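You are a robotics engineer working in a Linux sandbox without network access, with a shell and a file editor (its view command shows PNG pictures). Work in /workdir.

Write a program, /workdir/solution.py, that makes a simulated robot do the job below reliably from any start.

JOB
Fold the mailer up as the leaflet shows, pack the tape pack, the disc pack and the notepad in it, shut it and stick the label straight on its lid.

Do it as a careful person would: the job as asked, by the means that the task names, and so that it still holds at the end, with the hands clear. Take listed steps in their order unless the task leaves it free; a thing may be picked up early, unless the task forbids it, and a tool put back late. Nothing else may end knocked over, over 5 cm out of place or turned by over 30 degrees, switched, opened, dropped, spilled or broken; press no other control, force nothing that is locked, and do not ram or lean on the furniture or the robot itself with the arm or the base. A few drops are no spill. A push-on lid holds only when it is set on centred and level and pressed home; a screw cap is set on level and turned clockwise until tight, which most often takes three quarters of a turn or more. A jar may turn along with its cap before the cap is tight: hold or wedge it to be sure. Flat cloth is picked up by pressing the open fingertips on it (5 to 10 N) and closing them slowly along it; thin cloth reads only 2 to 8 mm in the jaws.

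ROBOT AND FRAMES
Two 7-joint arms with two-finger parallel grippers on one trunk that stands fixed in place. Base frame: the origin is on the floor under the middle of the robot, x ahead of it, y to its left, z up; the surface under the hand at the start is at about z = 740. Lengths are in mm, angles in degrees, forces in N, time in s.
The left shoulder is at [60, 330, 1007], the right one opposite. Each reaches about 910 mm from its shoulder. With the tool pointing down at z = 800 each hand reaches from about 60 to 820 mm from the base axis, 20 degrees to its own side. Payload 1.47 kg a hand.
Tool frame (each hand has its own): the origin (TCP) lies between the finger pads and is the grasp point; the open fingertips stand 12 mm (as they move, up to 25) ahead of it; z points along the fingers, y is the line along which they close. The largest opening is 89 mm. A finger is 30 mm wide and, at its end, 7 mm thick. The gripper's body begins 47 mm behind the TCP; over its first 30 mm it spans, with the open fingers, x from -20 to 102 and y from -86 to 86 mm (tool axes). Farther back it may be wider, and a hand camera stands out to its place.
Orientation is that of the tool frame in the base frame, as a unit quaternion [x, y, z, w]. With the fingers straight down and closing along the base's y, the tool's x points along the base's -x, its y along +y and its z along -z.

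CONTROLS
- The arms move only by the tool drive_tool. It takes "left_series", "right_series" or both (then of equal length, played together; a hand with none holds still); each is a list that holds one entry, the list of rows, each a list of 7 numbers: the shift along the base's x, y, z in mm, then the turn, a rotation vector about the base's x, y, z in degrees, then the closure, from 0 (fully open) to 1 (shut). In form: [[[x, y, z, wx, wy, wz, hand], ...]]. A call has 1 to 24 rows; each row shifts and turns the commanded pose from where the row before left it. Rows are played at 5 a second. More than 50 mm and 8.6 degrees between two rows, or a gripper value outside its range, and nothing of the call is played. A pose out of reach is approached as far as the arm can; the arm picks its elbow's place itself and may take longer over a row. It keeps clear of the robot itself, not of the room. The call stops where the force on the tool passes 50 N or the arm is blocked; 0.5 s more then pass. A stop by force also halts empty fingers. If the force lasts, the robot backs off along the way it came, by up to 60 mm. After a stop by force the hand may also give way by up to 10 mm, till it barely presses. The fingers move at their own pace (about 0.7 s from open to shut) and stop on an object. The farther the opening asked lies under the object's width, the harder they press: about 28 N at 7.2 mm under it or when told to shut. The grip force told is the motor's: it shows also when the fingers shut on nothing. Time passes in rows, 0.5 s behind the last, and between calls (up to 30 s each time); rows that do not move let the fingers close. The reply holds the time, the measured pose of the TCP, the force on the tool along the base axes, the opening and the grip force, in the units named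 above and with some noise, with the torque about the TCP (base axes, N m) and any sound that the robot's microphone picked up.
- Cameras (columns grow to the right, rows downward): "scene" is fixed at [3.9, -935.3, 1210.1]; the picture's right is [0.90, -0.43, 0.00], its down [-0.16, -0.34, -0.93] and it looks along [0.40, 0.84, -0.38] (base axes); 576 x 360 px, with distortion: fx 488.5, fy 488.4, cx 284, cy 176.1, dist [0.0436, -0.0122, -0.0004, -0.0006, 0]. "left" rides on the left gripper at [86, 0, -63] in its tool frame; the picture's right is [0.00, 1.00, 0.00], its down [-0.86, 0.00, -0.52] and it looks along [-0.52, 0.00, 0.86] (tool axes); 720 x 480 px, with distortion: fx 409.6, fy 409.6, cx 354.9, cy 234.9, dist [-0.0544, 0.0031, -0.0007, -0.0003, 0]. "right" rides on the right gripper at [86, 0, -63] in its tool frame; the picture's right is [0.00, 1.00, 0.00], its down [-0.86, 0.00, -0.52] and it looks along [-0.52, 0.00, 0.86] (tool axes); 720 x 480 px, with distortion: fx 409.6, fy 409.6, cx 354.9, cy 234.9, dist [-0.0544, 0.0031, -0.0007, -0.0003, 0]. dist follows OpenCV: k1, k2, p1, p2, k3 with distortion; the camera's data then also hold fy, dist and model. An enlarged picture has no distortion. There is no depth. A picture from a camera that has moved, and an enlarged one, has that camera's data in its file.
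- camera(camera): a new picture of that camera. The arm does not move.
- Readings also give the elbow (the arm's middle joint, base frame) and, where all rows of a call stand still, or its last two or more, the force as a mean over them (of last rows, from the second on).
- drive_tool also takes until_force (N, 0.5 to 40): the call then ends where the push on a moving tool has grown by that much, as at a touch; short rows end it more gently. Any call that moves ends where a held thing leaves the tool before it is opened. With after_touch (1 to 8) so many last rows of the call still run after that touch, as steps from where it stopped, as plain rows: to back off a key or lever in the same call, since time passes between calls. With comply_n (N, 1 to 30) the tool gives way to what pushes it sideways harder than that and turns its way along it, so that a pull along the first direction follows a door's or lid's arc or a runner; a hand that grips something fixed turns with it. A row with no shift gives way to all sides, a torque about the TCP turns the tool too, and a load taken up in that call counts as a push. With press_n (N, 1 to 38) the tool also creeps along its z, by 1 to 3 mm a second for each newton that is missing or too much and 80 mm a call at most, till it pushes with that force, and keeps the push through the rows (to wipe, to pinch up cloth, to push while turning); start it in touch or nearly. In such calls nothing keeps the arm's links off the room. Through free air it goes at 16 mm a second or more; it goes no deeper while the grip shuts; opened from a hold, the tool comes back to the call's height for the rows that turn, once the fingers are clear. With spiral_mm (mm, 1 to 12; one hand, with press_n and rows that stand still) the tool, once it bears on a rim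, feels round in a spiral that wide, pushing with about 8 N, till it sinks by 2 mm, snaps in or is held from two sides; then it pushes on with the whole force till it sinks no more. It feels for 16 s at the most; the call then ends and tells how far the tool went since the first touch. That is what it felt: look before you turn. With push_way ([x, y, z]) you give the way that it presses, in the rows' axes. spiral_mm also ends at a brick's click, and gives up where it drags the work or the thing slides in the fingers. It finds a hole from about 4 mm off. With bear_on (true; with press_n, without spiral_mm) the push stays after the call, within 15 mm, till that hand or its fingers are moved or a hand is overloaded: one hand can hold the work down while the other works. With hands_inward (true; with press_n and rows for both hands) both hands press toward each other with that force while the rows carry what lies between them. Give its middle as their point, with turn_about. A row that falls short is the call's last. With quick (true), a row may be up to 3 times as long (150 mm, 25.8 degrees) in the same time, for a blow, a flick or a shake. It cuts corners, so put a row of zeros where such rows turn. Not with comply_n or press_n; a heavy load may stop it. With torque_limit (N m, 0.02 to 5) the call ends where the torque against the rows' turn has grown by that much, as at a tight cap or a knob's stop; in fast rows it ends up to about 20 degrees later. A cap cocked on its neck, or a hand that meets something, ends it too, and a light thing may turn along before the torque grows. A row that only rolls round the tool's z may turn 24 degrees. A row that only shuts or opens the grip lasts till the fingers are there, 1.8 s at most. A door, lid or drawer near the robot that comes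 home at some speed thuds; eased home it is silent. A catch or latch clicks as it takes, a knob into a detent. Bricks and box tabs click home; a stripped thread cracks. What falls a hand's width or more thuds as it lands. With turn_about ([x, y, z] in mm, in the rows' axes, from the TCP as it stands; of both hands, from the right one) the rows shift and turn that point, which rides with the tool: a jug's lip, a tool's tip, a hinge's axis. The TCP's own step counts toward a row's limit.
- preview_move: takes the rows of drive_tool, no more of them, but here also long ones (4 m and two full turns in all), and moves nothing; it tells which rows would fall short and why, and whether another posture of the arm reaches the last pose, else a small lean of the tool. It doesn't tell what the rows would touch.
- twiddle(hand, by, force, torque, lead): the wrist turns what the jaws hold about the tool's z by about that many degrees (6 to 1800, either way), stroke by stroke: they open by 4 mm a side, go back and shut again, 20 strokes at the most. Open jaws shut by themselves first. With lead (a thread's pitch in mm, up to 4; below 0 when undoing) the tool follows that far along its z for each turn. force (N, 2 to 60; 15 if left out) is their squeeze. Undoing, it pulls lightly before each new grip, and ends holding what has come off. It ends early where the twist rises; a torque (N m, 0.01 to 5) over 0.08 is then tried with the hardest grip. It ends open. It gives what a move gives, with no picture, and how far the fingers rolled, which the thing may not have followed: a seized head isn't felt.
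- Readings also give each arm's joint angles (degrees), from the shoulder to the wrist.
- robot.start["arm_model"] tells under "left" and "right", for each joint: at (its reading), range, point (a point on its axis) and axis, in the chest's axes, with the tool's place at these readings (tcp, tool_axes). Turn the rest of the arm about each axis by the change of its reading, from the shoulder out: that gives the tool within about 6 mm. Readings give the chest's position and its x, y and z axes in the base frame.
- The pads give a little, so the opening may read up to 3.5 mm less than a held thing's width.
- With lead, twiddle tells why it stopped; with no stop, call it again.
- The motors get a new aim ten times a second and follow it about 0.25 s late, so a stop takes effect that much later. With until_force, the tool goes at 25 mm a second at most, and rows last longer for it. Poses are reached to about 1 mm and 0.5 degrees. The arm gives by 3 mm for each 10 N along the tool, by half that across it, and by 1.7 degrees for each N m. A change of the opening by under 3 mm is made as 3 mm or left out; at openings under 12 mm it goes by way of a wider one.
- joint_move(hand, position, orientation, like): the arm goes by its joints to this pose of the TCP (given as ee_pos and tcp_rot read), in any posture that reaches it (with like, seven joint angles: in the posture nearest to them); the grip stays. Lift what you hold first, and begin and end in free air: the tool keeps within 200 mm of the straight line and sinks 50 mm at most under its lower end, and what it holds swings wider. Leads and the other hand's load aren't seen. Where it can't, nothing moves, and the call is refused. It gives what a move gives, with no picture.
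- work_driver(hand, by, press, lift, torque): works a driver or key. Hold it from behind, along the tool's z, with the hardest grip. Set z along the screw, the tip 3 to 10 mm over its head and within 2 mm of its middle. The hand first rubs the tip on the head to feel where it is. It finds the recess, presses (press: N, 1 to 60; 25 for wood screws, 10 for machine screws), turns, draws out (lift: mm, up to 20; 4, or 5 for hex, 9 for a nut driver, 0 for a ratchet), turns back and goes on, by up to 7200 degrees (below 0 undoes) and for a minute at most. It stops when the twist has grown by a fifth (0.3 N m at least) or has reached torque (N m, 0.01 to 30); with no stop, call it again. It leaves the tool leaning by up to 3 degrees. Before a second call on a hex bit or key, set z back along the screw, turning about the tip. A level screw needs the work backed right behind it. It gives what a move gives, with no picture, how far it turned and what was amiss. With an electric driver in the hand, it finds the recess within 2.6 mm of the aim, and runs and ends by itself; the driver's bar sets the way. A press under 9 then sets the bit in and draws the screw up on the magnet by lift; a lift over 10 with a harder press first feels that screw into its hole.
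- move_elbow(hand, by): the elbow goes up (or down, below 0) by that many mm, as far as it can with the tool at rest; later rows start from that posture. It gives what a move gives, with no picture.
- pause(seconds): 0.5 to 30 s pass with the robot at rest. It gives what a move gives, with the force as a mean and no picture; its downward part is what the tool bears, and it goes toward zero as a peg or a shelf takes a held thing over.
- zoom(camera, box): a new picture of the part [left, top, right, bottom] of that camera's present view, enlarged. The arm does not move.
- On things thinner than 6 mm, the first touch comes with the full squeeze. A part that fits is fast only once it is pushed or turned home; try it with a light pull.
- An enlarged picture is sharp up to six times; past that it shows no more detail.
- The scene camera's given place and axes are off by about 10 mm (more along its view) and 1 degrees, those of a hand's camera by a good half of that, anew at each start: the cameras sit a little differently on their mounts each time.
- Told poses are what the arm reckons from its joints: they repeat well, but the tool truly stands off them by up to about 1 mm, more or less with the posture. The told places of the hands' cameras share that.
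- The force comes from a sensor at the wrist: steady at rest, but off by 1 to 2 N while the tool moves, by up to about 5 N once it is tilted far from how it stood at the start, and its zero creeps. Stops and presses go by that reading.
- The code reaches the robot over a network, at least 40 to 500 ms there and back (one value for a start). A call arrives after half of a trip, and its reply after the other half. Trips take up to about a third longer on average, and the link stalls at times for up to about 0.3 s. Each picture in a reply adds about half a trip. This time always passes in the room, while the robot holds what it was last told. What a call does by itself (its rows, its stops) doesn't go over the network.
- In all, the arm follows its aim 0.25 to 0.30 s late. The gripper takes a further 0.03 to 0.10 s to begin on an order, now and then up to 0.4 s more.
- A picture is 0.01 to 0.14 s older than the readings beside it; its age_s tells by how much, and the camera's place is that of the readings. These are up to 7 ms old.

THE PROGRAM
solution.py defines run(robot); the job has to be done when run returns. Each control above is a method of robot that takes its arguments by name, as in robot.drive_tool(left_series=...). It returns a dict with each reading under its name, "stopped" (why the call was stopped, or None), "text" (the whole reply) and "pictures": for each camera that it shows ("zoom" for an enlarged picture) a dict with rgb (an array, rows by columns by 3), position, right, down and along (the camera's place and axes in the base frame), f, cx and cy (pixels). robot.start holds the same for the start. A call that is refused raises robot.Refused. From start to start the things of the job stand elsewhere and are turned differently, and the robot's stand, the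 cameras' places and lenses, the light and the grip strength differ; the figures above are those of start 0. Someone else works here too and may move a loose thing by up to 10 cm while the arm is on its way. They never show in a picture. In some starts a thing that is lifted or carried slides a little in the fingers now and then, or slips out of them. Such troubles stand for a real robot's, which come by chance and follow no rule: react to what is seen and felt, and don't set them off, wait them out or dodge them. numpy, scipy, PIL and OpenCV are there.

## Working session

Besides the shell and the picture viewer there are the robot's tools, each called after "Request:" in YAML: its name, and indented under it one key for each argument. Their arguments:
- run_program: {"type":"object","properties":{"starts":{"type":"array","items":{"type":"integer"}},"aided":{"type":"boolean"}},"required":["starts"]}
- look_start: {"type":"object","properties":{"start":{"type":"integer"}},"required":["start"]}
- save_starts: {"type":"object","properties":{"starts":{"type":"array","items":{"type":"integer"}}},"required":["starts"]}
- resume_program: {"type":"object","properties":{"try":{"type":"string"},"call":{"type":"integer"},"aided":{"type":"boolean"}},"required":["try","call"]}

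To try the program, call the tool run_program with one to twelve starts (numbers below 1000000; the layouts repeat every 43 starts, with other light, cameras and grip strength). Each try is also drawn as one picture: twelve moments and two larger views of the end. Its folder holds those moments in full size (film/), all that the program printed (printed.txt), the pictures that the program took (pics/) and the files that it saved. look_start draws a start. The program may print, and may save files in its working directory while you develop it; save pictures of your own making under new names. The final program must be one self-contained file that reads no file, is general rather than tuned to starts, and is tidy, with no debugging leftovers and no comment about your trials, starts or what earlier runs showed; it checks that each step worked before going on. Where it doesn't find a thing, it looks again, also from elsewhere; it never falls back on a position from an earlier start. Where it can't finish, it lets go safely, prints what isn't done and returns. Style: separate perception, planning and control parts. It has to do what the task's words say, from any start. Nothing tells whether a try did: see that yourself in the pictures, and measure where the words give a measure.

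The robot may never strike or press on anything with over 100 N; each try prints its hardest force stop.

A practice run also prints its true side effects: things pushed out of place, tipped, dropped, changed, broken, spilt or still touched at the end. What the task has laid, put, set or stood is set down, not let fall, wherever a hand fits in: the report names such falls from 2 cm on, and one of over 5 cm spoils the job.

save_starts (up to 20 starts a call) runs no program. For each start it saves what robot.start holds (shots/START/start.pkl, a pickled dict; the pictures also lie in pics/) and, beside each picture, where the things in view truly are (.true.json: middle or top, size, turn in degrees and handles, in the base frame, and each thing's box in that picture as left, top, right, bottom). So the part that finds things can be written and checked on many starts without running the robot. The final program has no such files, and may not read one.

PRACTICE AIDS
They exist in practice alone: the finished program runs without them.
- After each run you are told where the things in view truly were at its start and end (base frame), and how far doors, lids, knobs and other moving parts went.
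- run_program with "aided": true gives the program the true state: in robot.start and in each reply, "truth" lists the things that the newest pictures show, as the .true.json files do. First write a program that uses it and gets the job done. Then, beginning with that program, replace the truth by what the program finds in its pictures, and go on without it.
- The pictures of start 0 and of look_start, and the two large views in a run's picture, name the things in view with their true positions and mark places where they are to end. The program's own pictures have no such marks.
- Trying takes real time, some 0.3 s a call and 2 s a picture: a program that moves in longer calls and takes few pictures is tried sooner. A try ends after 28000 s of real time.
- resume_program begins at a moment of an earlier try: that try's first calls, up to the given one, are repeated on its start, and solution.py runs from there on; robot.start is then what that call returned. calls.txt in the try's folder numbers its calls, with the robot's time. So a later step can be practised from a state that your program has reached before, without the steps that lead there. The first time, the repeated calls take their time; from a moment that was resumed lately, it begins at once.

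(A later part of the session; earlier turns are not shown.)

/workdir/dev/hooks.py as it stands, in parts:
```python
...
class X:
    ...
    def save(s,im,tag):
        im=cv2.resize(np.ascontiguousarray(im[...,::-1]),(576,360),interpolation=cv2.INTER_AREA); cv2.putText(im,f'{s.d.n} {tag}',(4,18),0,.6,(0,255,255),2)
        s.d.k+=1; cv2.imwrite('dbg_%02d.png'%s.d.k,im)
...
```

Request:
run_program:
  starts: [414,415,416,417,418,419,420,421,422,423,424,425]
  aided: false

```text
start 414: the program ran to its end; ended at 865 s after 434 calls; force stops 0; side effects: none; picture: runs/098_start414/film.png
truly, at the start (base frame, mm): mailer middle [374.0, -43.0, 741.0], turned -83.0 degrees; tape pack middle [305.0, 338.0, 756.0], turned -86.0 degrees; mailer inside top [378.0, -43.0, 743.0], turned -83.0 degrees; disc pack middle [405.0, 340.0, 756.0], turned -93.0 degrees; notepad middle [505.0, 341.0, 756.0], turned -84.0 degrees; label middle [342.0, -416.0, 815.0], turned -77.0 degrees; goods board middle [405.0, 340.0, 744.0], turned -89.0 degrees; mailer left inner wall middle [347.0, 174.0, 741.0], turned to 0.0 degrees (shut 90.0, open 0.0); mailer left back ear middle [454.0, 95.0, 741.0], turned to 0.0 degrees (shut 90.0, open 0.0); mailer left wall top middle [352.0, 135.0, 741.0], turned to 0.0 degrees (shut 90.0, open 0.0); mailer left lid wing middle [552.0, 99.0, 741.0], turned to 0.0 degrees (shut 90.0, open 0.0); mailer left outer wall middle [357.0, 96.0, 741.0], turned to 0.0 degrees (shut 90.0, open 0.0); mailer right back ear middle [485.0, -158.0, 741.0], turned to 0.0 degrees (shut 90.0, open 0.0); mailer right outer wall middle [390.0, -182.0, 741.0], turned to 0.0 degrees (shut 90.0, open 0.0); mailer back wall middle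 [471.0, -31.0, 741.0], turned to -0.0 degrees (shut 90.0, open 0.0); mailer right wall top middle [395.0, -222.0, 741.0], turned to 0.0 degrees (shut 90.0, open 0.0)
truly, at the end (base frame, mm): label middle [471.0, -91.0, 814.0], turned -90.0 degrees; goods board middle [405.0, 340.0, 744.0], turned -89.0 degrees; cream t-shirt middle [556.0, 598.0, 775.0], its own corners (two of the hem, then the upper outer ends) [[524.0, 587.0, 753.0], [550.0, 580.0, 746.0], [614.0, 512.0, 746.0], [529.0, 698.0, 747.0]], the middle of its top edge [600.0, 615.0, 747.0], 21% lying open; plywood tub middle [555.0, 600.0, 780.0], turned -90.0 degrees; label feeder middle [378.0, -407.0, 777.0], turned -77.0 degrees
truly, parts that move: mailer left inner wall turns from 90 (shut) to 0 (open) degrees: 0 at the start, 0 to 109.2 on the way, 89.3 at the end; mailer left back ear turns from 90 (shut) to 0 (open) degrees: 0 at the start, -20.6 to 147 on the way, 89.6 at the end; mailer left wall top turns from 90 (shut) to 0 (open) degrees: 0 at the start, 0 to 98.3 on the way, 90.1 at the end; mailer left lid wing turns from 90 (shut) to 0 (open) degrees: 0 at the start, -0.2 to 156.5 on the way, 92.1 at the end; mailer left outer wall turns from 90 (shut) to 0 (open) degrees: 0 at the start, 0 to 90.3 on the way, 89.6 at the end; mailer right back ear turns from 90 (shut) to 0 (open) degrees: 0 at the start, -7.7 to 147.3 on the way, 89.6 at the end; mailer right outer wall turns from 90 (shut) to 0 (open) degrees: 0 at the start, -0.1 to 90.2 on the way, 89.6 at the end; mailer back wall turns from 90 (shut) to 0 (open) degrees: -0 at the start, -0 to 145.2 on the way, 90.7 at the end
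The mailer is folded, packed, shut and labelled.

start 415: the program ran to its end; ended at 905 s after 416 calls; force stops 0; side effects: none; picture: runs/098_start415/film.png
truly, at the start (base frame, mm): mailer middle [394.0, -74.0, 741.0], turned -119.0 degrees; tape pack middle [323.0, 288.0, 756.0], turned -87.0 degrees; mailer inside top [398.0, -76.0, 743.0], turned -119.0 degrees; disc pack middle [423.0, 289.0, 756.0], turned -94.0 degrees; notepad middle [523.0, 289.0, 756.0], turned -85.0 degrees; label middle [345.0, -400.0, 815.0], turned -110.0 degrees; mailer right back ear middle [418.0, -233.0, 741.0], turned to 0.0 degrees (shut 90.0, open 0.0); mailer back wall middle [480.0, -122.0, 741.0], turned to -0.0 degrees (shut 90.0, open 0.0); goods board middle [423.0, 289.0, 744.0], turned -90.0 degrees; mailer right outer wall middle [327.0, -197.0, 741.0], turned to 0.0 degrees (shut 90.0, open 0.0); mailer right lid wing middle [507.0, -273.0, 741.0], turned to 0.0 degrees (shut 90.0, open 0.0); mailer right wall top middle [308.0, -232.0, 741.0], turned to 0.0 degrees (shut 90.0, open 0.0); mailer lid middle [565.0, -168.0, 741.0], turned to -0.0 degrees (shut 90.0, open 0.0); mailer left inner wall middle [500.0, 118.0, 741.0], turned to 0.0 degrees (shut 90.0, open 0.0); mailer left front ear middle [371.0, 84.0, 741.0], turned to -0.0 degrees (shut 90.0, open 0.0); mailer left wall top middle [481.0, 83.0, 741.0], turned to 0.0 degrees (shut 90.0, open 0.0)
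truly, at the end (base frame, mm): label middle [471.0, -93.0, 814.0], turned -90.0 degrees; goods board middle [423.0, 289.0, 744.0], turned -90.0 degrees; cream t-shirt middle [606.0, 549.0, 775.0], its own corners (two of the hem, then the upper outer ends) [[574.0, 537.0, 753.0], [599.0, 531.0, 746.0], [664.0, 463.0, 746.0], [578.0, 649.0, 747.0]], the middle of its top edge [649.0, 566.0, 747.0], 21% lying open; plywood tub middle [605.0, 550.0, 780.0], turned -90.0 degrees; label feeder middle [380.0, -412.0, 777.0], turned -110.0 degrees
truly, parts that move: mailer right back ear turns from 90 (shut) to 0 (open) degrees: 0 at the start, -6.9 to 148.9 on the way, 89.6 at the end; mailer back wall turns from 90 (shut) to 0 (open) degrees: -0 at the start, -0 to 144.7 on the way, 90.7 at the end; mailer right outer wall turns from 90 (shut) to 0 (open) degrees: 0 at the start, -0.1 to 90.3 on the way, 89.6 at the end; mailer right lid wing turns from 90 (shut) to 0 (open) degrees: 0 at the start, -0.9 to 156.1 on the way, 91.7 at the end; mailer right wall top turns from 90 (shut) to 0 (open) degrees: 0 at the start, 0 to 98 on the way, 89.9 at the end; mailer lid turns from 90 (shut) to 0 (open) degrees: -0 at the start, -2.3 to 91.5 on the way, 91.5 at the end; mailer left inner wall turns from 90 (shut) to 0 (open) degrees: 0 at the start, 0 to 108.9 on the way, 90.4 at the end; mailer left front ear turns from 90 (shut) to 0 (open) degrees: -0 at the start, -35.3 to 144.9 on the way, 89.5 at the end
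The mailer is folded, packed, shut and labelled.

start 416: the program ran to its end; ended at 834 s after 431 calls; force stops 0; side effects: none; picture: runs/098_start416/film.png
truly, at the start (base frame, mm): mailer middle [351.0, -157.0, 741.0], turned -58.0 degrees; tape pack middle [314.0, 238.0, 756.0], turned -86.0 degrees; mailer inside top [354.0, -154.0, 743.0], turned -58.0 degrees; disc pack middle [414.0, 241.0, 756.0], turned -93.0 degrees; notepad middle [514.0, 243.0, 756.0], turned -84.0 degrees; label middle [306.0, -452.0, 815.0], turned -115.0 degrees; mailer right lid wing middle [579.0, -155.0, 741.0], turned to 0.0 degrees (shut 90.0, open 0.0); mailer right back ear middle [500.0, -214.0, 741.0], turned to 0.0 degrees (shut 90.0, open 0.0); mailer right inner wall middle [467.0, -342.0, 741.0], turned to 0.0 degrees (shut 90.0, open 0.0); mailer right wall top middle [446.0, -309.0, 741.0], turned to 0.0 degrees (shut 90.0, open 0.0); goods board middle [414.0, 241.0, 744.0], turned -89.0 degrees; mailer right outer wall middle [425.0, -275.0, 741.0], turned to 0.0 degrees (shut 90.0, open 0.0); mailer left lid wing middle [452.0, 48.0, 741.0], turned to 0.0 degrees (shut 90.0, open 0.0); mailer lid middle [516.0, -53.0, 741.0], turned to -0.0 degrees (shut 90.0, open 0.0); mailer back wall middle [434.0, -105.0, 741.0], turned to -0.0 degrees (shut 90.0, open 0.0); mailer left back ear middle [365.0, 3.0, 741.0], turned to 0.0 degrees (shut 90.0, open 0.0)
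truly, at the end (base frame, mm): label middle [473.0, -93.0, 814.0], turned -90.0 degrees; cream t-shirt middle [556.0, 499.0, 775.0], its own corners (two of the hem, then the upper outer ends) [[524.0, 487.0, 753.0], [550.0, 481.0, 746.0], [614.0, 413.0, 746.0], [528.0, 599.0, 747.0]], the middle of its top edge [599.0, 516.0, 747.0], 21% lying open; plywood tub middle [555.0, 500.0, 780.0], turned -90.0 degrees; goods board middle [414.0, 241.0, 744.0], turned -89.0 degrees; label feeder middle [339.0, -468.0, 777.0], turned -115.0 degrees
truly, parts that move: mailer right lid wing turns from 90 (shut) to 0 (open) degrees: 0 at the start, -0.7 to 155.3 on the way, 91 at the end; mailer right back ear turns from 90 (shut) to 0 (open) degrees: 0 at the start, -6.6 to 145.1 on the way, 89.6 at the end; mailer right inner wall turns from 90 (shut) to 0 (open) degrees: 0 at the start, 0 to 107.8 on the way, 87.8 at the end; mailer right wall top turns from 90 (shut) to 0 (open) degrees: 0 at the start, 0 to 98.2 on the way, 91.6 at the end; mailer right outer wall turns from 90 (shut) to 0 (open) degrees: 0 at the start, -0.3 to 90.3 on the way, 89.6 at the end; mailer left lid wing turns from 90 (shut) to 0 (open) degrees: 0 at the start, -0.3 to 156.6 on the way, 91.6 at the end; mailer lid turns from 90 (shut) to 0 (open) degrees: -0 at the start, -2.3 to 91.5 on the way, 91.5 at the end; mailer back wall turns from 90 (shut) to 0 (open) degrees: -0 at the start, -0 to 144.7 on the way, 90.7 at the end
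The mailer is folded, packed, shut and labelled.

start 417: the program ran to its end; ended at 889 s after 421 calls; force stops 0; side effects: none; picture: runs/098_start417/film.png
truly, at the start (base frame, mm): mailer middle [459.0, -111.0, 741.0], turned -82.0 degrees; tape pack middle [402.0, 243.0, 756.0], turned -87.0 degrees; mailer inside top [463.0, -111.0, 743.0], turned -82.0 degrees; disc pack middle [502.0, 244.0, 756.0], turned -94.0 degrees; notepad middle [602.0, 245.0, 756.0], turned -85.0 degrees; label middle [359.0, -534.0, 815.0], turned -64.0 degrees; goods board middle [502.0, 244.0, 744.0], turned -90.0 degrees; mailer left inner wall middle [430.0, 106.0, 741.0], turned to 0.0 degrees (shut 90.0, open 0.0); mailer right front ear middle [380.0, -251.0, 741.0], turned to -0.0 degrees (shut 90.0, open 0.0); mailer right outer wall middle [478.0, -250.0, 741.0], turned to 0.0 degrees (shut 90.0, open 0.0); mailer left wall top middle [435.0, 67.0, 741.0], turned to 0.0 degrees (shut 90.0, open 0.0); mailer front wall middle [362.0, -125.0, 741.0], turned to 0.0 degrees (shut 90.0, open 0.0); mailer right wall top middle [483.0, -290.0, 741.0], turned to 0.0 degrees (shut 90.0, open 0.0); mailer right inner wall middle [488.0, -329.0, 741.0], turned to 0.0 degrees (shut 90.0, open 0.0); mailer left outer wall middle [440.0, 27.0, 741.0], turned to 0.0 degrees (shut 90.0, open 0.0); mailer left back ear middle [538.0, 28.0, 741.0], turned to 0.0 degrees (shut 90.0, open 0.0)
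truly, at the end (base frame, mm): label middle [466.0, -91.0, 814.0], turned -90.0 degrees; cream t-shirt middle [656.0, 499.0, 775.0], its own corners (two of the hem, then the upper outer ends) [[624.0, 487.0, 753.0], [650.0, 481.0, 746.0], [714.0, 413.0, 746.0], [628.0, 599.0, 747.0]], the middle of its top edge [699.0, 516.0, 747.0], 21% lying open; goods board middle [502.0, 244.0, 744.0], turned -90.0 degrees; plywood tub middle [655.0, 500.0, 780.0], turned -90.0 degrees; label feeder middle [392.0, -518.0, 777.0], turned -64.0 degrees
truly, parts that move: mailer left inner wall turns from 90 (shut) to 0 (open) degrees: 0 at the start, 0 to 109.3 on the way, 89.8 at the end; mailer right front ear turns from 90 (shut) to 0 (open) degrees: -0 at the start, -35 to 143.5 on the way, 89.5 at the end; mailer right outer wall turns from 90 (shut) to 0 (open) degrees: 0 at the start, 0 to 90.3 on the way, 89.6 at the end; mailer left wall top turns from 90 (shut) to 0 (open) degrees: 0 at the start, 0 to 97.7 on the way, 89.6 at the end; mailer front wall turns from 90 (shut) to 0 (open) degrees: 0 at the start, 0 to 150 on the way, 89.4 at the end; mailer right wall top turns from 90 (shut) to 0 (open) degrees: 0 at the start, 0 to 96.3 on the way, 91.3 at the end; mailer right inner wall turns from 90 (shut) to 0 (open) degrees: 0 at the start, 0 to 109.1 on the way, 88.1 at the end; mailer left outer wall turns from 90 (shut) to 0 (open) degrees: 0 at the start, 0 to 90.3 on the way, 89.6 at the end
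The mailer is folded, packed, shut and labelled.

start 418: the program ran to its end; ended at 831 s after 409 calls; force stops 0; side effects: none; picture: runs/098_start418/film.png
truly, at the start (base frame, mm): mailer middle [484.0, -40.0, 741.0], turned -88.0 degrees; tape pack middle [393.0, 339.0, 756.0], turned -91.0 degrees; mailer inside top [488.0, -39.0, 743.0], turned -88.0 degrees; disc pack middle [493.0, 333.0, 756.0], turned -98.0 degrees; notepad middle [593.0, 326.0, 756.0], turned -89.0 degrees; label middle [354.0, -404.0, 815.0], turned -123.0 degrees; mailer right front ear middle [392.0, -171.0, 741.0], turned to -0.0 degrees (shut 90.0, open 0.0); mailer right outer wall middle [489.0, -179.0, 741.0], turned to 0.0 degrees (shut 90.0, open 0.0); mailer left inner wall middle [475.0, 179.0, 741.0], turned to 0.0 degrees (shut 90.0, open 0.0); mailer right wall top middle [491.0, -219.0, 741.0], turned to 0.0 degrees (shut 90.0, open 0.0); mailer left wall top middle [476.0, 140.0, 741.0], turned to 0.0 degrees (shut 90.0, open 0.0); mailer right inner wall middle [493.0, -258.0, 741.0], turned to 0.0 degrees (shut 90.0, open 0.0); goods board middle [493.0, 333.0, 744.0], turned -94.0 degrees; mailer front wall middle [386.0, -44.0, 741.0], turned to 0.0 degrees (shut 90.0, open 0.0); mailer left front ear middle [382.0, 84.0, 741.0], turned to -0.0 degrees (shut 90.0, open 0.0); mailer left outer wall middle [478.0, 100.0, 741.0], turned to 0.0 degrees (shut 90.0, open 0.0)
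truly, at the end (base frame, mm): label middle [469.0, -93.0, 814.0], turned -91.0 degrees; goods board middle [493.0, 333.0, 744.0], turned -94.0 degrees; cream t-shirt middle [656.0, 599.0, 775.0], its own corners (two of the hem, then the upper outer ends) [[624.0, 587.0, 753.0], [649.0, 581.0, 746.0], [714.0, 513.0, 746.0], [628.0, 699.0, 747.0]], the middle of its top edge [699.0, 616.0, 747.0], 21% lying open; plywood tub middle [655.0, 600.0, 780.0], turned -90.0 degrees; label feeder middle [385.0, -424.0, 777.0], turned -123.0 degrees
truly, parts that move: mailer right front ear turns from 90 (shut) to 0 (open) degrees: -0 at the start, -35 to 145.5 on the way, 89.5 at the end; mailer right outer wall turns from 90 (shut) to 0 (open) degrees: 0 at the start, 0 to 90.4 on the way, 89.6 at the end; mailer left inner wall turns from 90 (shut) to 0 (open) degrees: 0 at the start, 0 to 109.2 on the way, 89.5 at the end; mailer right wall top turns from 90 (shut) to 0 (open) degrees: 0 at the start, 0 to 94 on the way, 91.9 at the end; mailer left wall top turns from 90 (shut) to 0 (open) degrees: 0 at the start, 0 to 95.4 on the way, 89.9 at the end; mailer right inner wall turns from 90 (shut) to 0 (open) degrees: 0 at the start, 0 to 109.3 on the way, 87.6 at the end; mailer front wall turns from 90 (shut) to 0 (open) degrees: 0 at the start, 0 to 150 on the way, 89.4 at the end; mailer left front ear turns from 90 (shut) to 0 (open) degrees: -0 at the start, -35 to 143.3 on the way, 89.5 at the end
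The mailer is folded, packed, shut and labelled.

start 419: the program ran to its end; ended at 873 s after 408 calls; force stops 0; side effects: none; picture: runs/098_start419/film.png
truly, at the start (base frame, mm): mailer middle [436.0, -67.0, 741.0], turned -66.0 degrees; tape pack middle [345.0, 339.0, 756.0], turned -87.0 degrees; mailer inside top [439.0, -66.0, 743.0], turned -66.0 degrees; disc pack middle [445.0, 340.0, 756.0], turned -94.0 degrees; notepad middle [545.0, 340.0, 756.0], turned -85.0 degrees; label middle [331.0, -408.0, 815.0], turned -58.0 degrees; mailer left inner wall middle [346.0, 133.0, 741.0], turned to 0.0 degrees (shut 90.0, open 0.0); mailer left wall top middle [362.0, 97.0, 741.0], turned to 0.0 degrees (shut 90.0, open 0.0); mailer right outer wall middle [493.0, -195.0, 741.0], turned to 0.0 degrees (shut 90.0, open 0.0); mailer left back ear middle [472.0, 89.0, 741.0], turned to 0.0 degrees (shut 90.0, open 0.0); goods board middle [445.0, 340.0, 744.0], turned -90.0 degrees; mailer front wall middle [346.0, -107.0, 741.0], turned to 0.0 degrees (shut 90.0, open 0.0); mailer right front ear middle [400.0, -223.0, 741.0], turned to -0.0 degrees (shut 90.0, open 0.0); mailer left outer wall middle [378.0, 60.0, 741.0], turned to 0.0 degrees (shut 90.0, open 0.0); mailer right wall top middle [509.0, -232.0, 741.0], turned to 0.0 degrees (shut 90.0, open 0.0); mailer back wall middle [525.0, -27.0, 741.0], turned to -0.0 degrees (shut 90.0, open 0.0)
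truly, at the end (base frame, mm): label middle [471.0, -90.0, 814.0], turned -91.0 degrees; goods board middle [445.0, 340.0, 744.0], turned -90.0 degrees; cream t-shirt middle [606.0, 598.0, 775.0], its own corners (two of the hem, then the upper outer ends) [[574.0, 587.0, 753.0], [600.0, 580.0, 746.0], [664.0, 512.0, 746.0], [579.0, 698.0, 747.0]], the middle of its top edge [650.0, 615.0, 747.0], 21% lying open; plywood tub middle [605.0, 600.0, 780.0], turned -90.0 degrees; label feeder middle [362.0, -388.0, 777.0], turned -58.0 degrees
truly, parts that move: mailer left inner wall turns from 90 (shut) to 0 (open) degrees: 0 at the start, 0 to 109.6 on the way, 97 at the end; mailer left wall top turns from 90 (shut) to 0 (open) degrees: 0 at the start, 0 to 98.7 on the way, 82.4 at the end; mailer right outer wall turns from 90 (shut) to 0 (open) degrees: 0 at the start, 0 to 90.3 on the way, 89.6 at the end; mailer left back ear turns from 90 (shut) to 0 (open) degrees: 0 at the start, -20 to 147.2 on the way, 89.6 at the end; mailer front wall turns from 90 (shut) to 0 (open) degrees: 0 at the start, 0 to 149.9 on the way, 89.3 at the end; mailer right front ear turns from 90 (shut) to 0 (open) degrees: -0 at the start, -34.3 to 141.1 on the way, 89.5 at the end; mailer left outer wall turns from 90 (shut) to 0 (open) degrees: 0 at the start, 0 to 90.1 on the way, 89.7 at the end; mailer right wall top turns from 90 (shut) to 0 (open) degrees: 0 at the start, 0 to 98 on the way, 90.6 at the end
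The mailer is folded, packed, shut and labelled.

start 420: the program ran to its end; ended at 849 s after 428 calls; force stops 0; side effects: none; picture: runs/098_start420/film.png
truly, at the start (base frame, mm): mailer middle [424.0, -73.0, 741.0], turned -128.0 degrees; tape pack middle [647.0, 283.0, 756.0], turned 90.0 degrees; mailer inside top [427.0, -76.0, 743.0], turned -128.0 degrees; disc pack middle [547.0, 289.0, 756.0], turned 83.0 degrees; notepad middle [447.0, 295.0, 756.0], turned 92.0 degrees; label middle [368.0, -459.0, 815.0], turned -114.0 degrees; mailer left front ear middle [425.0, 87.0, 741.0], turned to -0.0 degrees (shut 90.0, open 0.0); mailer right outer wall middle [338.0, -184.0, 741.0], turned to -0.0 degrees (shut 90.0, open 0.0); mailer right front ear middle [269.0, -115.0, 741.0], turned to -0.0 degrees (shut 90.0, open 0.0); mailer front wall middle [346.0, -14.0, 741.0], turned to 0.0 degrees (shut 90.0, open 0.0); mailer right wall top middle [314.0, -216.0, 741.0], turned to 0.0 degrees (shut 90.0, open 0.0); mailer right back ear middle [422.0, -233.0, 741.0], turned to 0.0 degrees (shut 90.0, open 0.0); mailer left wall top middle [534.0, 69.0, 741.0], turned to 0.0 degrees (shut 90.0, open 0.0); mailer back wall middle [501.0, -133.0, 741.0], turned to -0.0 degrees (shut 90.0, open 0.0); mailer left inner wall middle [558.0, 100.0, 741.0], turned to 0.0 degrees (shut 90.0, open 0.0); mailer left outer wall middle [509.0, 37.0, 741.0], turned to 0.0 degrees (shut 90.0, open 0.0)
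truly, at the end (base frame, mm): label middle [470.0, -93.0, 814.0], turned -90.0 degrees; goods board middle [547.0, 289.0, 744.0], turned 87.0 degrees; cream t-shirt middle [656.0, 549.0, 775.0], its own corners (two of the hem, then the upper outer ends) [[624.0, 537.0, 753.0], [649.0, 531.0, 746.0], [714.0, 463.0, 746.0], [628.0, 649.0, 747.0]], the middle of its top edge [699.0, 566.0, 747.0], 21% lying open; plywood tub middle [655.0, 550.0, 780.0], turned -90.0 degrees; label feeder middle [401.0, -474.0, 777.0], turned -114.0 degrees
truly, parts that move: mailer left front ear turns from 90 (shut) to 0 (open) degrees: -0 at the start, -28.9 to 143.8 on the way, 89.5 at the end; mailer right outer wall turns from 90 (shut) to 0 (open) degrees: -0 at the start, -0 to 90.3 on the way, 89.6 at the end; mailer right front ear turns from 90 (shut) to 0 (open) degrees: -0 at the start, -28.9 to 140.8 on the way, 89.5 at the end; mailer front wall turns from 90 (shut) to 0 (open) degrees: 0 at the start, 0 to 148.6 on the way, 89.3 at the end; mailer right wall top turns from 90 (shut) to 0 (open) degrees: 0 at the start, -0.1 to 97.9 on the way, 92.5 at the end; mailer right back ear turns from 90 (shut) to 0 (open) degrees: 0 at the start, -6.1 to 150.8 on the way, 89.6 at the end; mailer left wall top turns from 90 (shut) to 0 (open) degrees: 0 at the start, 0 to 98.2 on the way, 88.8 at the end; mailer back wall turns from 90 (shut) to 0 (open) degrees: -0 at the start, -0 to 144.5 on the way, 90.7 at the end
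The mailer is folded, packed, shut and labelled.

start 421: the program ran to its end; ended at 987 s after 407 calls; force stops 0; side effects: none; picture: runs/098_start421/film.png
truly, at the start (base frame, mm): mailer middle [400.0, -21.0, 741.0], turned -79.0 degrees; tape pack middle [312.0, 345.0, 756.0], turned -92.0 degrees; mailer inside top [404.0, -21.0, 743.0], turned -79.0 degrees; disc pack middle [412.0, 336.0, 756.0], turned -99.0 degrees; notepad middle [511.0, 326.0, 756.0], turned -90.0 degrees; label middle [294.0, -399.0, 815.0], turned -93.0 degrees; mailer front wall middle [304.0, -40.0, 741.0], turned to 0.0 degrees (shut 90.0, open 0.0); mailer right outer wall middle [427.0, -159.0, 741.0], turned to 0.0 degrees (shut 90.0, open 0.0); mailer right front ear middle [330.0, -165.0, 741.0], turned to -0.0 degrees (shut 90.0, open 0.0); mailer back wall middle [497.0, -2.0, 741.0], turned to -0.0 degrees (shut 90.0, open 0.0); mailer right wall top middle [435.0, -198.0, 741.0], turned to 0.0 degrees (shut 90.0, open 0.0); goods board middle [412.0, 336.0, 744.0], turned -95.0 degrees; mailer right back ear middle [520.0, -128.0, 741.0], turned to 0.0 degrees (shut 90.0, open 0.0); mailer right inner wall middle [443.0, -236.0, 741.0], turned to 0.0 degrees (shut 90.0, open 0.0); mailer left inner wall middle [358.0, 194.0, 741.0], turned to 0.0 degrees (shut 90.0, open 0.0); mailer left outer wall middle [373.0, 116.0, 741.0], turned to 0.0 degrees (shut 90.0, open 0.0)
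truly, at the end (base frame, mm): label middle [470.0, -91.0, 814.0], turned -91.0 degrees; goods board middle [412.0, 336.0, 744.0], turned -95.0 degrees; cream t-shirt middle [606.0, 598.0, 775.0], its own corners (two of the hem, then the upper outer ends) [[574.0, 587.0, 753.0], [600.0, 580.0, 746.0], [664.0, 512.0, 746.0], [579.0, 698.0, 747.0]], the middle of its top edge [650.0, 615.0, 747.0], 21% lying open; plywood tub middle [605.0, 600.0, 780.0], turned -90.0 degrees; label feeder middle [331.0, -401.0, 777.0], turned -93.0 degrees
truly, parts that move: mailer front wall turns from 90 (shut) to 0 (open) degrees: 0 at the start, 0 to 150 on the way, 89.4 at the end; mailer right outer wall turns from 90 (shut) to 0 (open) degrees: 0 at the start, 0 to 90.3 on the way, 89.6 at the end; mailer right front ear turns from 90 (shut) to 0 (open) degrees: -0 at the start, -34.9 to 143.2 on the way, 89.5 at the end; mailer back wall turns from 90 (shut) to 0 (open) degrees: -0 at the start, -0 to 144.7 on the way, 90.7 at the end; mailer right wall top turns from 90 (shut) to 0 (open) degrees: 0 at the start, 0 to 97.8 on the way, 90.9 at the end; mailer right back ear turns from 90 (shut) to 0 (open) degrees: 0 at the start, -7.1 to 150.2 on the way, 89.6 at the end; mailer right inner wall turns from 90 (shut) to 0 (open) degrees: 0 at the start, 0 to 108.1 on the way, 88.6 at the end; mailer left inner wall turns from 90 (shut) to 0 (open) degrees: 0 at the start, 0 to 109.4 on the way, 89.9 at the end
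The mailer is folded, packed, shut and labelled.

start 422: the program ran to its end; ended at 913 s after 415 calls; force stops 0; side effects: none; picture: runs/098_start422/film.png
truly, at the start (base frame, mm): mailer middle [449.0, -31.0, 741.0], turned -54.0 degrees; tape pack middle [361.0, 337.0, 756.0], turned -94.0 degrees; mailer inside top [452.0, -29.0, 743.0], turned -54.0 degrees; disc pack middle [460.0, 324.0, 756.0], turned -101.0 degrees; notepad middle [560.0, 311.0, 756.0], turned -92.0 degrees; label middle [312.0, -352.0, 815.0], turned -105.0 degrees; mailer front wall middle [369.0, -88.0, 741.0], turned to 0.0 degrees (shut 90.0, open 0.0); mailer right outer wall middle [530.0, -145.0, 741.0], turned to 0.0 degrees (shut 90.0, open 0.0); mailer right front ear middle [445.0, -191.0, 741.0], turned to -0.0 degrees (shut 90.0, open 0.0); mailer back wall middle [528.0, 26.0, 741.0], turned to -0.0 degrees (shut 90.0, open 0.0); mailer right wall top middle [553.0, -177.0, 741.0], turned to 0.0 degrees (shut 90.0, open 0.0); mailer right back ear middle [601.0, -78.0, 741.0], turned to 0.0 degrees (shut 90.0, open 0.0); goods board middle [460.0, 324.0, 744.0], turned -97.0 degrees; mailer right inner wall middle [576.0, -209.0, 741.0], turned to 0.0 degrees (shut 90.0, open 0.0); mailer left front ear middle [296.0, 16.0, 741.0], turned to -0.0 degrees (shut 90.0, open 0.0); mailer left outer wall middle [367.0, 83.0, 741.0], turned to 0.0 degrees (shut 90.0, open 0.0)
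truly, at the end (base frame, mm): label middle [470.0, -61.0, 814.0], turned -91.0 degrees; goods board middle [461.0, 324.0, 744.0], turned -97.0 degrees; cream t-shirt middle [606.0, 599.0, 775.0], its own corners (two of the hem, then the upper outer ends) [[574.0, 587.0, 753.0], [599.0, 581.0, 746.0], [664.0, 513.0, 746.0], [578.0, 699.0, 747.0]], the middle of its top edge [649.0, 616.0, 747.0], 21% lying open; plywood tub middle [605.0, 600.0, 780.0], turned -90.0 degrees; label feeder middle [348.0, -362.0, 777.0], turned -105.0 degrees; mailer left wall top middle [471.0, 59.0, 815.0], turned to 90.0 degrees (shut 90.0, open 0.0)
truly, parts that move: mailer front wall turns from 90 (shut) to 0 (open) degrees: 0 at the start, 0 to 149.8 on the way, 89.3 at the end; mailer right outer wall turns from 90 (shut) to 0 (open) degrees: 0 at the start, 0 to 90.3 on the way, 89.6 at the end; mailer right front ear turns from 90 (shut) to 0 (open) degrees: -0 at the start, -33.9 to 143.3 on the way, 89.5 at the end; mailer back wall turns from 90 (shut) to 0 (open) degrees: -0 at the start, -0 to 145.3 on the way, 90.7 at the end; mailer right wall top turns from 90 (shut) to 0 (open) degrees: 0 at the start, 0 to 97.3 on the way, 90.9 at the end; mailer right back ear turns from 90 (shut) to 0 (open) degrees: 0 at the start, -7.7 to 148.3 on the way, 89.6 at the end; mailer right inner wall turns from 90 (shut) to 0 (open) degrees: 0 at the start, 0 to 109.3 on the way, 88.5 at the end; mailer left front ear turns from 90 (shut) to 0 (open) degrees: -0 at the start, -33.9 to 143.6 on the way, 89.5 at the end
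The mailer is folded, packed, shut and labelled.

start 423: the program ran to its end; ended at 878 s after 403 calls; force stops 0; side effects: none; picture: runs/098_start423/film.png
truly, at the start (base frame, mm): mailer middle [461.0, 4.0, 741.0], turned -97.0 degrees; tape pack middle [366.0, 364.0, 756.0], turned -84.0 degrees; mailer inside top [465.0, 3.0, 743.0], turned -97.0 degrees; disc pack middle [466.0, 368.0, 756.0], turned -91.0 degrees; notepad middle [566.0, 372.0, 756.0], turned -82.0 degrees; label middle [422.0, -345.0, 815.0], turned -122.0 degrees; mailer right back ear middle [541.0, -135.0, 741.0], turned to 0.0 degrees (shut 90.0, open 0.0); mailer back wall middle [558.0, -9.0, 741.0], turned to -0.0 degrees (shut 90.0, open 0.0); mailer right outer wall middle [443.0, -135.0, 741.0], turned to 0.0 degrees (shut 90.0, open 0.0); goods board middle [466.0, 368.0, 744.0], turned -87.0 degrees; mailer right wall top middle [438.0, -175.0, 741.0], turned to 0.0 degrees (shut 90.0, open 0.0); mailer left inner wall middle [489.0, 221.0, 741.0], turned to 0.0 degrees (shut 90.0, open 0.0); mailer right lid wing middle [639.0, -140.0, 741.0], turned to 0.0 degrees (shut 90.0, open 0.0); mailer lid middle [654.0, -21.0, 741.0], turned to -0.0 degrees (shut 90.0, open 0.0); mailer left wall top middle [484.0, 182.0, 741.0], turned to 0.0 degrees (shut 90.0, open 0.0); mailer right inner wall middle [433.0, -214.0, 741.0], turned to 0.0 degrees (shut 90.0, open 0.0)
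truly, at the end (base frame, mm): label middle [473.0, -62.0, 814.0], turned -89.0 degrees; goods board middle [466.0, 368.0, 744.0], turned -87.0 degrees; cream t-shirt middle [656.0, 649.0, 775.0], its own corners (two of the hem, then the upper outer ends) [[624.0, 637.0, 753.0], [649.0, 631.0, 746.0], [714.0, 563.0, 746.0], [628.0, 749.0, 747.0]], the middle of its top edge [699.0, 666.0, 747.0], 21% lying open; label feeder middle [453.0, -365.0, 777.0], turned -122.0 degrees; plywood tub middle [655.0, 650.0, 780.0], turned -90.0 degrees; mailer left wall top middle [473.0, 56.0, 815.0], turned to 89.0 degrees (shut 90.0, open 0.0)
truly, parts that move: mailer right back ear turns from 90 (shut) to 0 (open) degrees: 0 at the start, -6.4 to 146.6 on the way, 89.6 at the end; mailer back wall turns from 90 (shut) to 0 (open) degrees: -0 at the start, -0 to 144.4 on the way, 90.7 at the end; mailer right outer wall turns from 90 (shut) to 0 (open) degrees: 0 at the start, 0 to 90.3 on the way, 89.6 at the end; mailer right wall top turns from 90 (shut) to 0 (open) degrees: 0 at the start, 0 to 97.5 on the way, 91.4 at the end; mailer left inner wall turns from 90 (shut) to 0 (open) degrees: 0 at the start, 0 to 109.3 on the way, 90.4 at the end; mailer right lid wing turns from 90 (shut) to 0 (open) degrees: 0 at the start, -1.2 to 153.9 on the way, 90.4 at the end; mailer lid turns from 90 (shut) to 0 (open) degrees: -0 at the start, -1.8 to 91.5 on the way, 91.5 at the end; mailer left wall top turns from 90 (shut) to 0 (open) degrees: 0 at the start, 0 to 98.2 on the way, 89 at the end
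The mailer is folded, packed, shut and labelled.

start 424: the program ran to its end; ended at 930 s after 423 calls; force stops 0; side effects: none; picture: runs/098_start424/film.png
truly, at the start (base frame, mm): mailer middle [367.0, -143.0, 741.0], turned -83.0 degrees; tape pack middle [273.0, 227.0, 756.0], turned -85.0 degrees; mailer inside top [371.0, -143.0, 743.0], turned -83.0 degrees; disc pack middle [373.0, 230.0, 756.0], turned -92.0 degrees; notepad middle [473.0, 233.0, 756.0], turned -83.0 degrees; label middle [309.0, -459.0, 815.0], turned -100.0 degrees; mailer right back ear middle [478.0, -258.0, 741.0], turned to 0.0 degrees (shut 90.0, open 0.0); mailer right wall top middle [389.0, -322.0, 741.0], turned to 0.0 degrees (shut 90.0, open 0.0); mailer right outer wall middle [384.0, -282.0, 741.0], turned to 0.0 degrees (shut 90.0, open 0.0); mailer right inner wall middle [394.0, -361.0, 741.0], turned to 0.0 degrees (shut 90.0, open 0.0); mailer right lid wing middle [575.0, -238.0, 741.0], turned to 0.0 degrees (shut 90.0, open 0.0); goods board middle [373.0, 230.0, 744.0], turned -88.0 degrees; mailer left inner wall middle [339.0, 74.0, 741.0], turned to 0.0 degrees (shut 90.0, open 0.0); mailer back wall middle [464.0, -131.0, 741.0], turned to -0.0 degrees (shut 90.0, open 0.0); label feeder middle [346.0, -466.0, 777.0], turned -100.0 degrees; mailer left wall top middle [344.0, 35.0, 741.0], turned to 0.0 degrees (shut 90.0, open 0.0)
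truly, at the end (base frame, mm): label middle [467.0, -97.0, 814.0], turned -91.0 degrees; cream t-shirt middle [556.0, 499.0, 775.0], its own corners (two of the hem, then the upper outer ends) [[524.0, 487.0, 753.0], [550.0, 481.0, 746.0], [614.0, 413.0, 746.0], [528.0, 599.0, 747.0]], the middle of its top edge [599.0, 516.0, 747.0], 21% lying open; plywood tub middle [555.0, 500.0, 780.0], turned -90.0 degrees; goods board middle [373.0, 230.0, 744.0], turned -88.0 degrees; label feeder middle [346.0, -466.0, 777.0], turned -100.0 degrees
truly, parts that move: mailer right back ear turns from 90 (shut) to 0 (open) degrees: 0 at the start, -7.6 to 146.9 on the way, 89.6 at the end; mailer right wall top turns from 90 (shut) to 0 (open) degrees: 0 at the start, 0 to 98 on the way, 92.8 at the end; mailer right outer wall turns from 90 (shut) to 0 (open) degrees: 0 at the start, 0 to 90 on the way, 89.6 at the end; mailer right inner wall turns from 90 (shut) to 0 (open) degrees: 0 at the start, 0 to 107.5 on the way, 86.7 at the end; mailer right lid wing turns from 90 (shut) to 0 (open) degrees: 0 at the start, -0.4 to 156.8 on the way, 92.4 at the end; mailer left inner wall turns from 90 (shut) to 0 (open) degrees: 0 at the start, 0 to 109.2 on the way, 90.8 at the end; mailer back wall turns from 90 (shut) to 0 (open) degrees: -0 at the start, -0 to 145.1 on the way, 90.7 at the end; mailer left wall top turns from 90 (shut) to 0 (open) degrees: 0 at the start, 0 to 98.3 on the way, 88.6 at the end
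The mailer is folded, packed, shut and labelled.

start 425: the program ran to its end; ended at 792 s after 421 calls; force stops 0; side effects: none; picture: runs/098_start425/film.png
truly, at the start (base frame, mm): mailer middle [388.0, -76.0, 741.0], turned -58.0 degrees; tape pack middle [285.0, 280.0, 756.0], turned -86.0 degrees; mailer inside top [392.0, -74.0, 743.0], turned -58.0 degrees; disc pack middle [385.0, 281.0, 756.0], turned -93.0 degrees; notepad middle [485.0, 283.0, 756.0], turned -84.0 degrees; label middle [279.0, -464.0, 815.0], turned -125.0 degrees; mailer right outer wall middle [462.0, -195.0, 741.0], turned to 0.0 degrees (shut 90.0, open 0.0); mailer right wall top middle [483.0, -229.0, 741.0], turned to 0.0 degrees (shut 90.0, open 0.0); mailer right front ear middle [373.0, -235.0, 741.0], turned to -0.0 degrees (shut 90.0, open 0.0); mailer right back ear middle [538.0, -133.0, 741.0], turned to 0.0 degrees (shut 90.0, open 0.0); mailer right inner wall middle [504.0, -262.0, 741.0], turned to 0.0 degrees (shut 90.0, open 0.0); mailer front wall middle [305.0, -127.0, 741.0], turned to 0.0 degrees (shut 90.0, open 0.0); mailer back wall middle [472.0, -24.0, 741.0], turned to -0.0 degrees (shut 90.0, open 0.0); mailer left lid wing middle [491.0, 128.0, 741.0], turned to 0.0 degrees (shut 90.0, open 0.0); goods board middle [385.0, 281.0, 744.0], turned -89.0 degrees; mailer left back ear middle [403.0, 83.0, 741.0], turned to 0.0 degrees (shut 90.0, open 0.0)
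truly, at the end (base frame, mm): label middle [474.0, -88.0, 814.0], turned -90.0 degrees; cream t-shirt middle [556.0, 549.0, 775.0], its own corners (two of the hem, then the upper outer ends) [[524.0, 537.0, 753.0], [549.0, 531.0, 746.0], [614.0, 463.0, 746.0], [528.0, 649.0, 747.0]], the middle of its top edge [599.0, 566.0, 747.0], 21% lying open; plywood tub middle [555.0, 550.0, 780.0], turned -90.0 degrees; goods board middle [385.0, 281.0, 744.0], turned -89.0 degrees; label feeder middle [309.0, -485.0, 777.0], turned -125.0 degrees
truly, parts that move: mailer right outer wall turns from 90 (shut) to 0 (open) degrees: 0 at the start, 0 to 90.3 on the way, 89.6 at the end; mailer right wall top turns from 90 (shut) to 0 (open) degrees: 0 at the start, 0 to 96.5 on the way, 91 at the end; mailer right front ear turns from 90 (shut) to 0 (open) degrees: -0 at the start, -36 to 142.4 on the way, 89.5 at the end; mailer right back ear turns from 90 (shut) to 0 (open) degrees: 0 at the start, -7.4 to 149.7 on the way, 89.6 at the end; mailer right inner wall turns from 90 (shut) to 0 (open) degrees: 0 at the start, 0 to 109.1 on the way, 88.4 at the end; mailer front wall turns from 90 (shut) to 0 (open) degrees: 0 at the start, 0 to 150.3 on the way, 89.3 at the end; mailer back wall turns from 90 (shut) to 0 (open) degrees: -0 at the start, -0 to 145 on the way, 90.7 at the end; mailer left lid wing turns from 90 (shut) to 0 (open) degrees: 0 at the start, -1.1 to 154.3 on the way, 90 at the end
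The mailer is folded, packed, shut and labelled.
```

```bash
cd /workdir && cp solution.py v/solution_098.py && cat > dev/ends.py <<'E'
import sys,glob,json
from PIL import Image,ImageDraw
run=sys.argv[1]; ds=sorted(glob.glob(f'/workdir/runs/{run}_*'))
W=Image.new('RGB',(6*320,((len(ds)+2)//3)*320))
for i,d in enumerate(ds):
    fs=sorted(glob.glob(d+'/pics/*_left.png')); rs=sorted(glob.glob(d+'/pics/*_right.png'))
    n=lambda f:int(f.split('/')[-1][:3])
    packed=fs[-3]
    a=Image.open(packed).crop((220,60,540,380)); b=Image.open(fs[-1]).crop((130,20,590,480)).resize((320,320))
    ImageDraw.Draw(a).text((4,4),d.split('start')[-1]+' pic '+str(n(packed)),fill='yellow')
    W.paste(a,((i%3)*640,(i//3)*320)); W.paste(b,((i%3)*640+320,(i//3)*320))
    print(d[-3:],' '.join(f.split('/')[-1][:3]+f.split('_')[-1][0] for f in sorted(glob.glob(d+'/pics/*.png'))[12:]))
W.save('/workdir/v/m.png')
E
python3 dev/ends.py 098; sed -n '/def fold_side/,$p' src/e_fold.py | head -120; grep -n "def " src/e_fold.py
```

```text
414 046r 048r 051r 076l 092l 124l 134r 155r 162r 172l 192l 207r 227r 254l 257l 260l 276l 279l 281l 293l 296l 300l 304l 324l 328l 330l 345l 348l 391r 411r 420r 423r 427r 441l 481l
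415 047r 050r 052r 078l 094l 126l 136r 157r 164r 174l 194l 209r 229r 256l 259l 262l 268l 270l 286l 289l 292l 308l 311l 313l 329l 331l 374r 394r 404r 407r 411r 424l 465l
416 045l 057l 066r 068r 070r 096l 112l 143l 154r 175r 181r 191l 211l 226r 245r 273l 276l 278l 294l 297l 300l 306l 308l 324l 327l 329l 345l 347l 390r 410r 420r 423r 427r 441l 481l
417 047r 050r 052r 066r 068r 094l 110l 142l 152r 173r 179r 189l 209l 224r 244r 271l 274l 277l 293l 296l 298l 314l 317l 319l 335l 337l 380r 400r 410r 413r 417r 431l 471l
418 047r 050r 052r 078l 094l 126l 136r 157r 164r 174l 194l 209r 229r 258l 261l 264l 280l 283l 285l 301l 304l 306l 322l 324l 368r 388r 396r 399r 403r 417l 458l
419 047r 050r 052r 078l 095l 127l 137r 158r 165r 175l 195l 210r 230r 257l 260l 263l 279l 282l 284l 300l 303l 305l 321l 323l 367r 387r 396r 399r 403r 417l 458l
420 045l 056l 065r 067r 069r 095l 111l 142l 152r 173r 180r 190l 210l 225r 250r 277l 280l 282l 299l 302l 304l 320l 323l 325l 341l 343l 386r 406r 416r 419r 423r 437l 477l
421 048r 051r 053r 079l 096l 128l 138r 159r 166r 176l 196l 211r 231r 258l 261l 264l 280l 283l 285l 301l 304l 307l 322l 325l 368r 388r 396r 399r 403r 417l 458l
422 047r 050r 052r 078l 095l 127l 137r 158r 165r 175l 195l 210r 230r 257l 260l 262l 279l 282l 284l 300l 303l 306l 312l 314l 330l 332l 375r 395r 403r 406r 411r 424l 465l
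423 045r 047r 073l 089l 121l 131r 152r 159r 169l 189l 204r 224r 251l 254l 257l 273l 276l 278l 294l 297l 300l 315l 318l 361r 381r 389r 392r 396r 410l 451l
424 046l 058l 067r 070r 072r 098l 114l 146l 156r 177r 183r 193l 213l 228r 247r 275l 278l 280l 296l 299l 302l 318l 321l 323l 339l 341l 384r 404r 413r 416r 421r 434l 475l
425 046r 048r 051r 076l 092l 124l 134r 155r 162r 172l 192l 207r 227r 255l 258l 260l 272l 274l 290l 294l 296l 312l 315l 317l 333l 335l 378r 398r 407r 410r 414r 428l 468l
10:    def about_y(self, pose, x, degrees):
14:    def front_grip(self, hand, angle=90, opening=0.0):
19:    def steadying_grip(self, hand, angle=90, opening=0.0):
25:    def prying_pad(self, x, z, opening=44, hand=RIGHT):
28:    def prying_stance(self, height):
34:    def push_away(self):
54:    def pry_front_wall(self, force):
58:        def edge(angle):
71:    def scoop_front_wall(self):
79:    def lift_front_wall(self):
104:    def overfold_front_wall(self, top=152):
110:    def break_back_crease(self):
114:        def swung(angle):
129:    def wing_grip(self, angle, opening=0.0, hand=LEFT):
134:    def overfold_back_wall(self, top=148):
151:    def take_front_wall(self, hand, angle):
160:    def leave_front_wall(self, hand):
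164:    def ear_path(self, hand, end):
179:    def fold_ear(self, hand, end):
188:    def side_path(self, hand):
194:    def raise_side(self, hand, tipped):
205:    def rolling_pose(self, hand, angle):
216:    def side_grip(self, hand, opening=0.0):
220:    def roll_side(self, hand, first, last):
223:    def lock_side(self, hand):
240:    def take_wing(self, hand, angle):
247:    def leave_wing(self, hand):
251:    def take_up_front_wall(self):
256:    def take_up_back_wall(self):
265:    def stand_up_walls(self):
278:    def fold_ears(self, hand, station):
297:    def fold_right_ears(self):
303:    def fold_left_ears(self):
306:    def fold_left_side(self):
320:    def fold_right_side(self):
```

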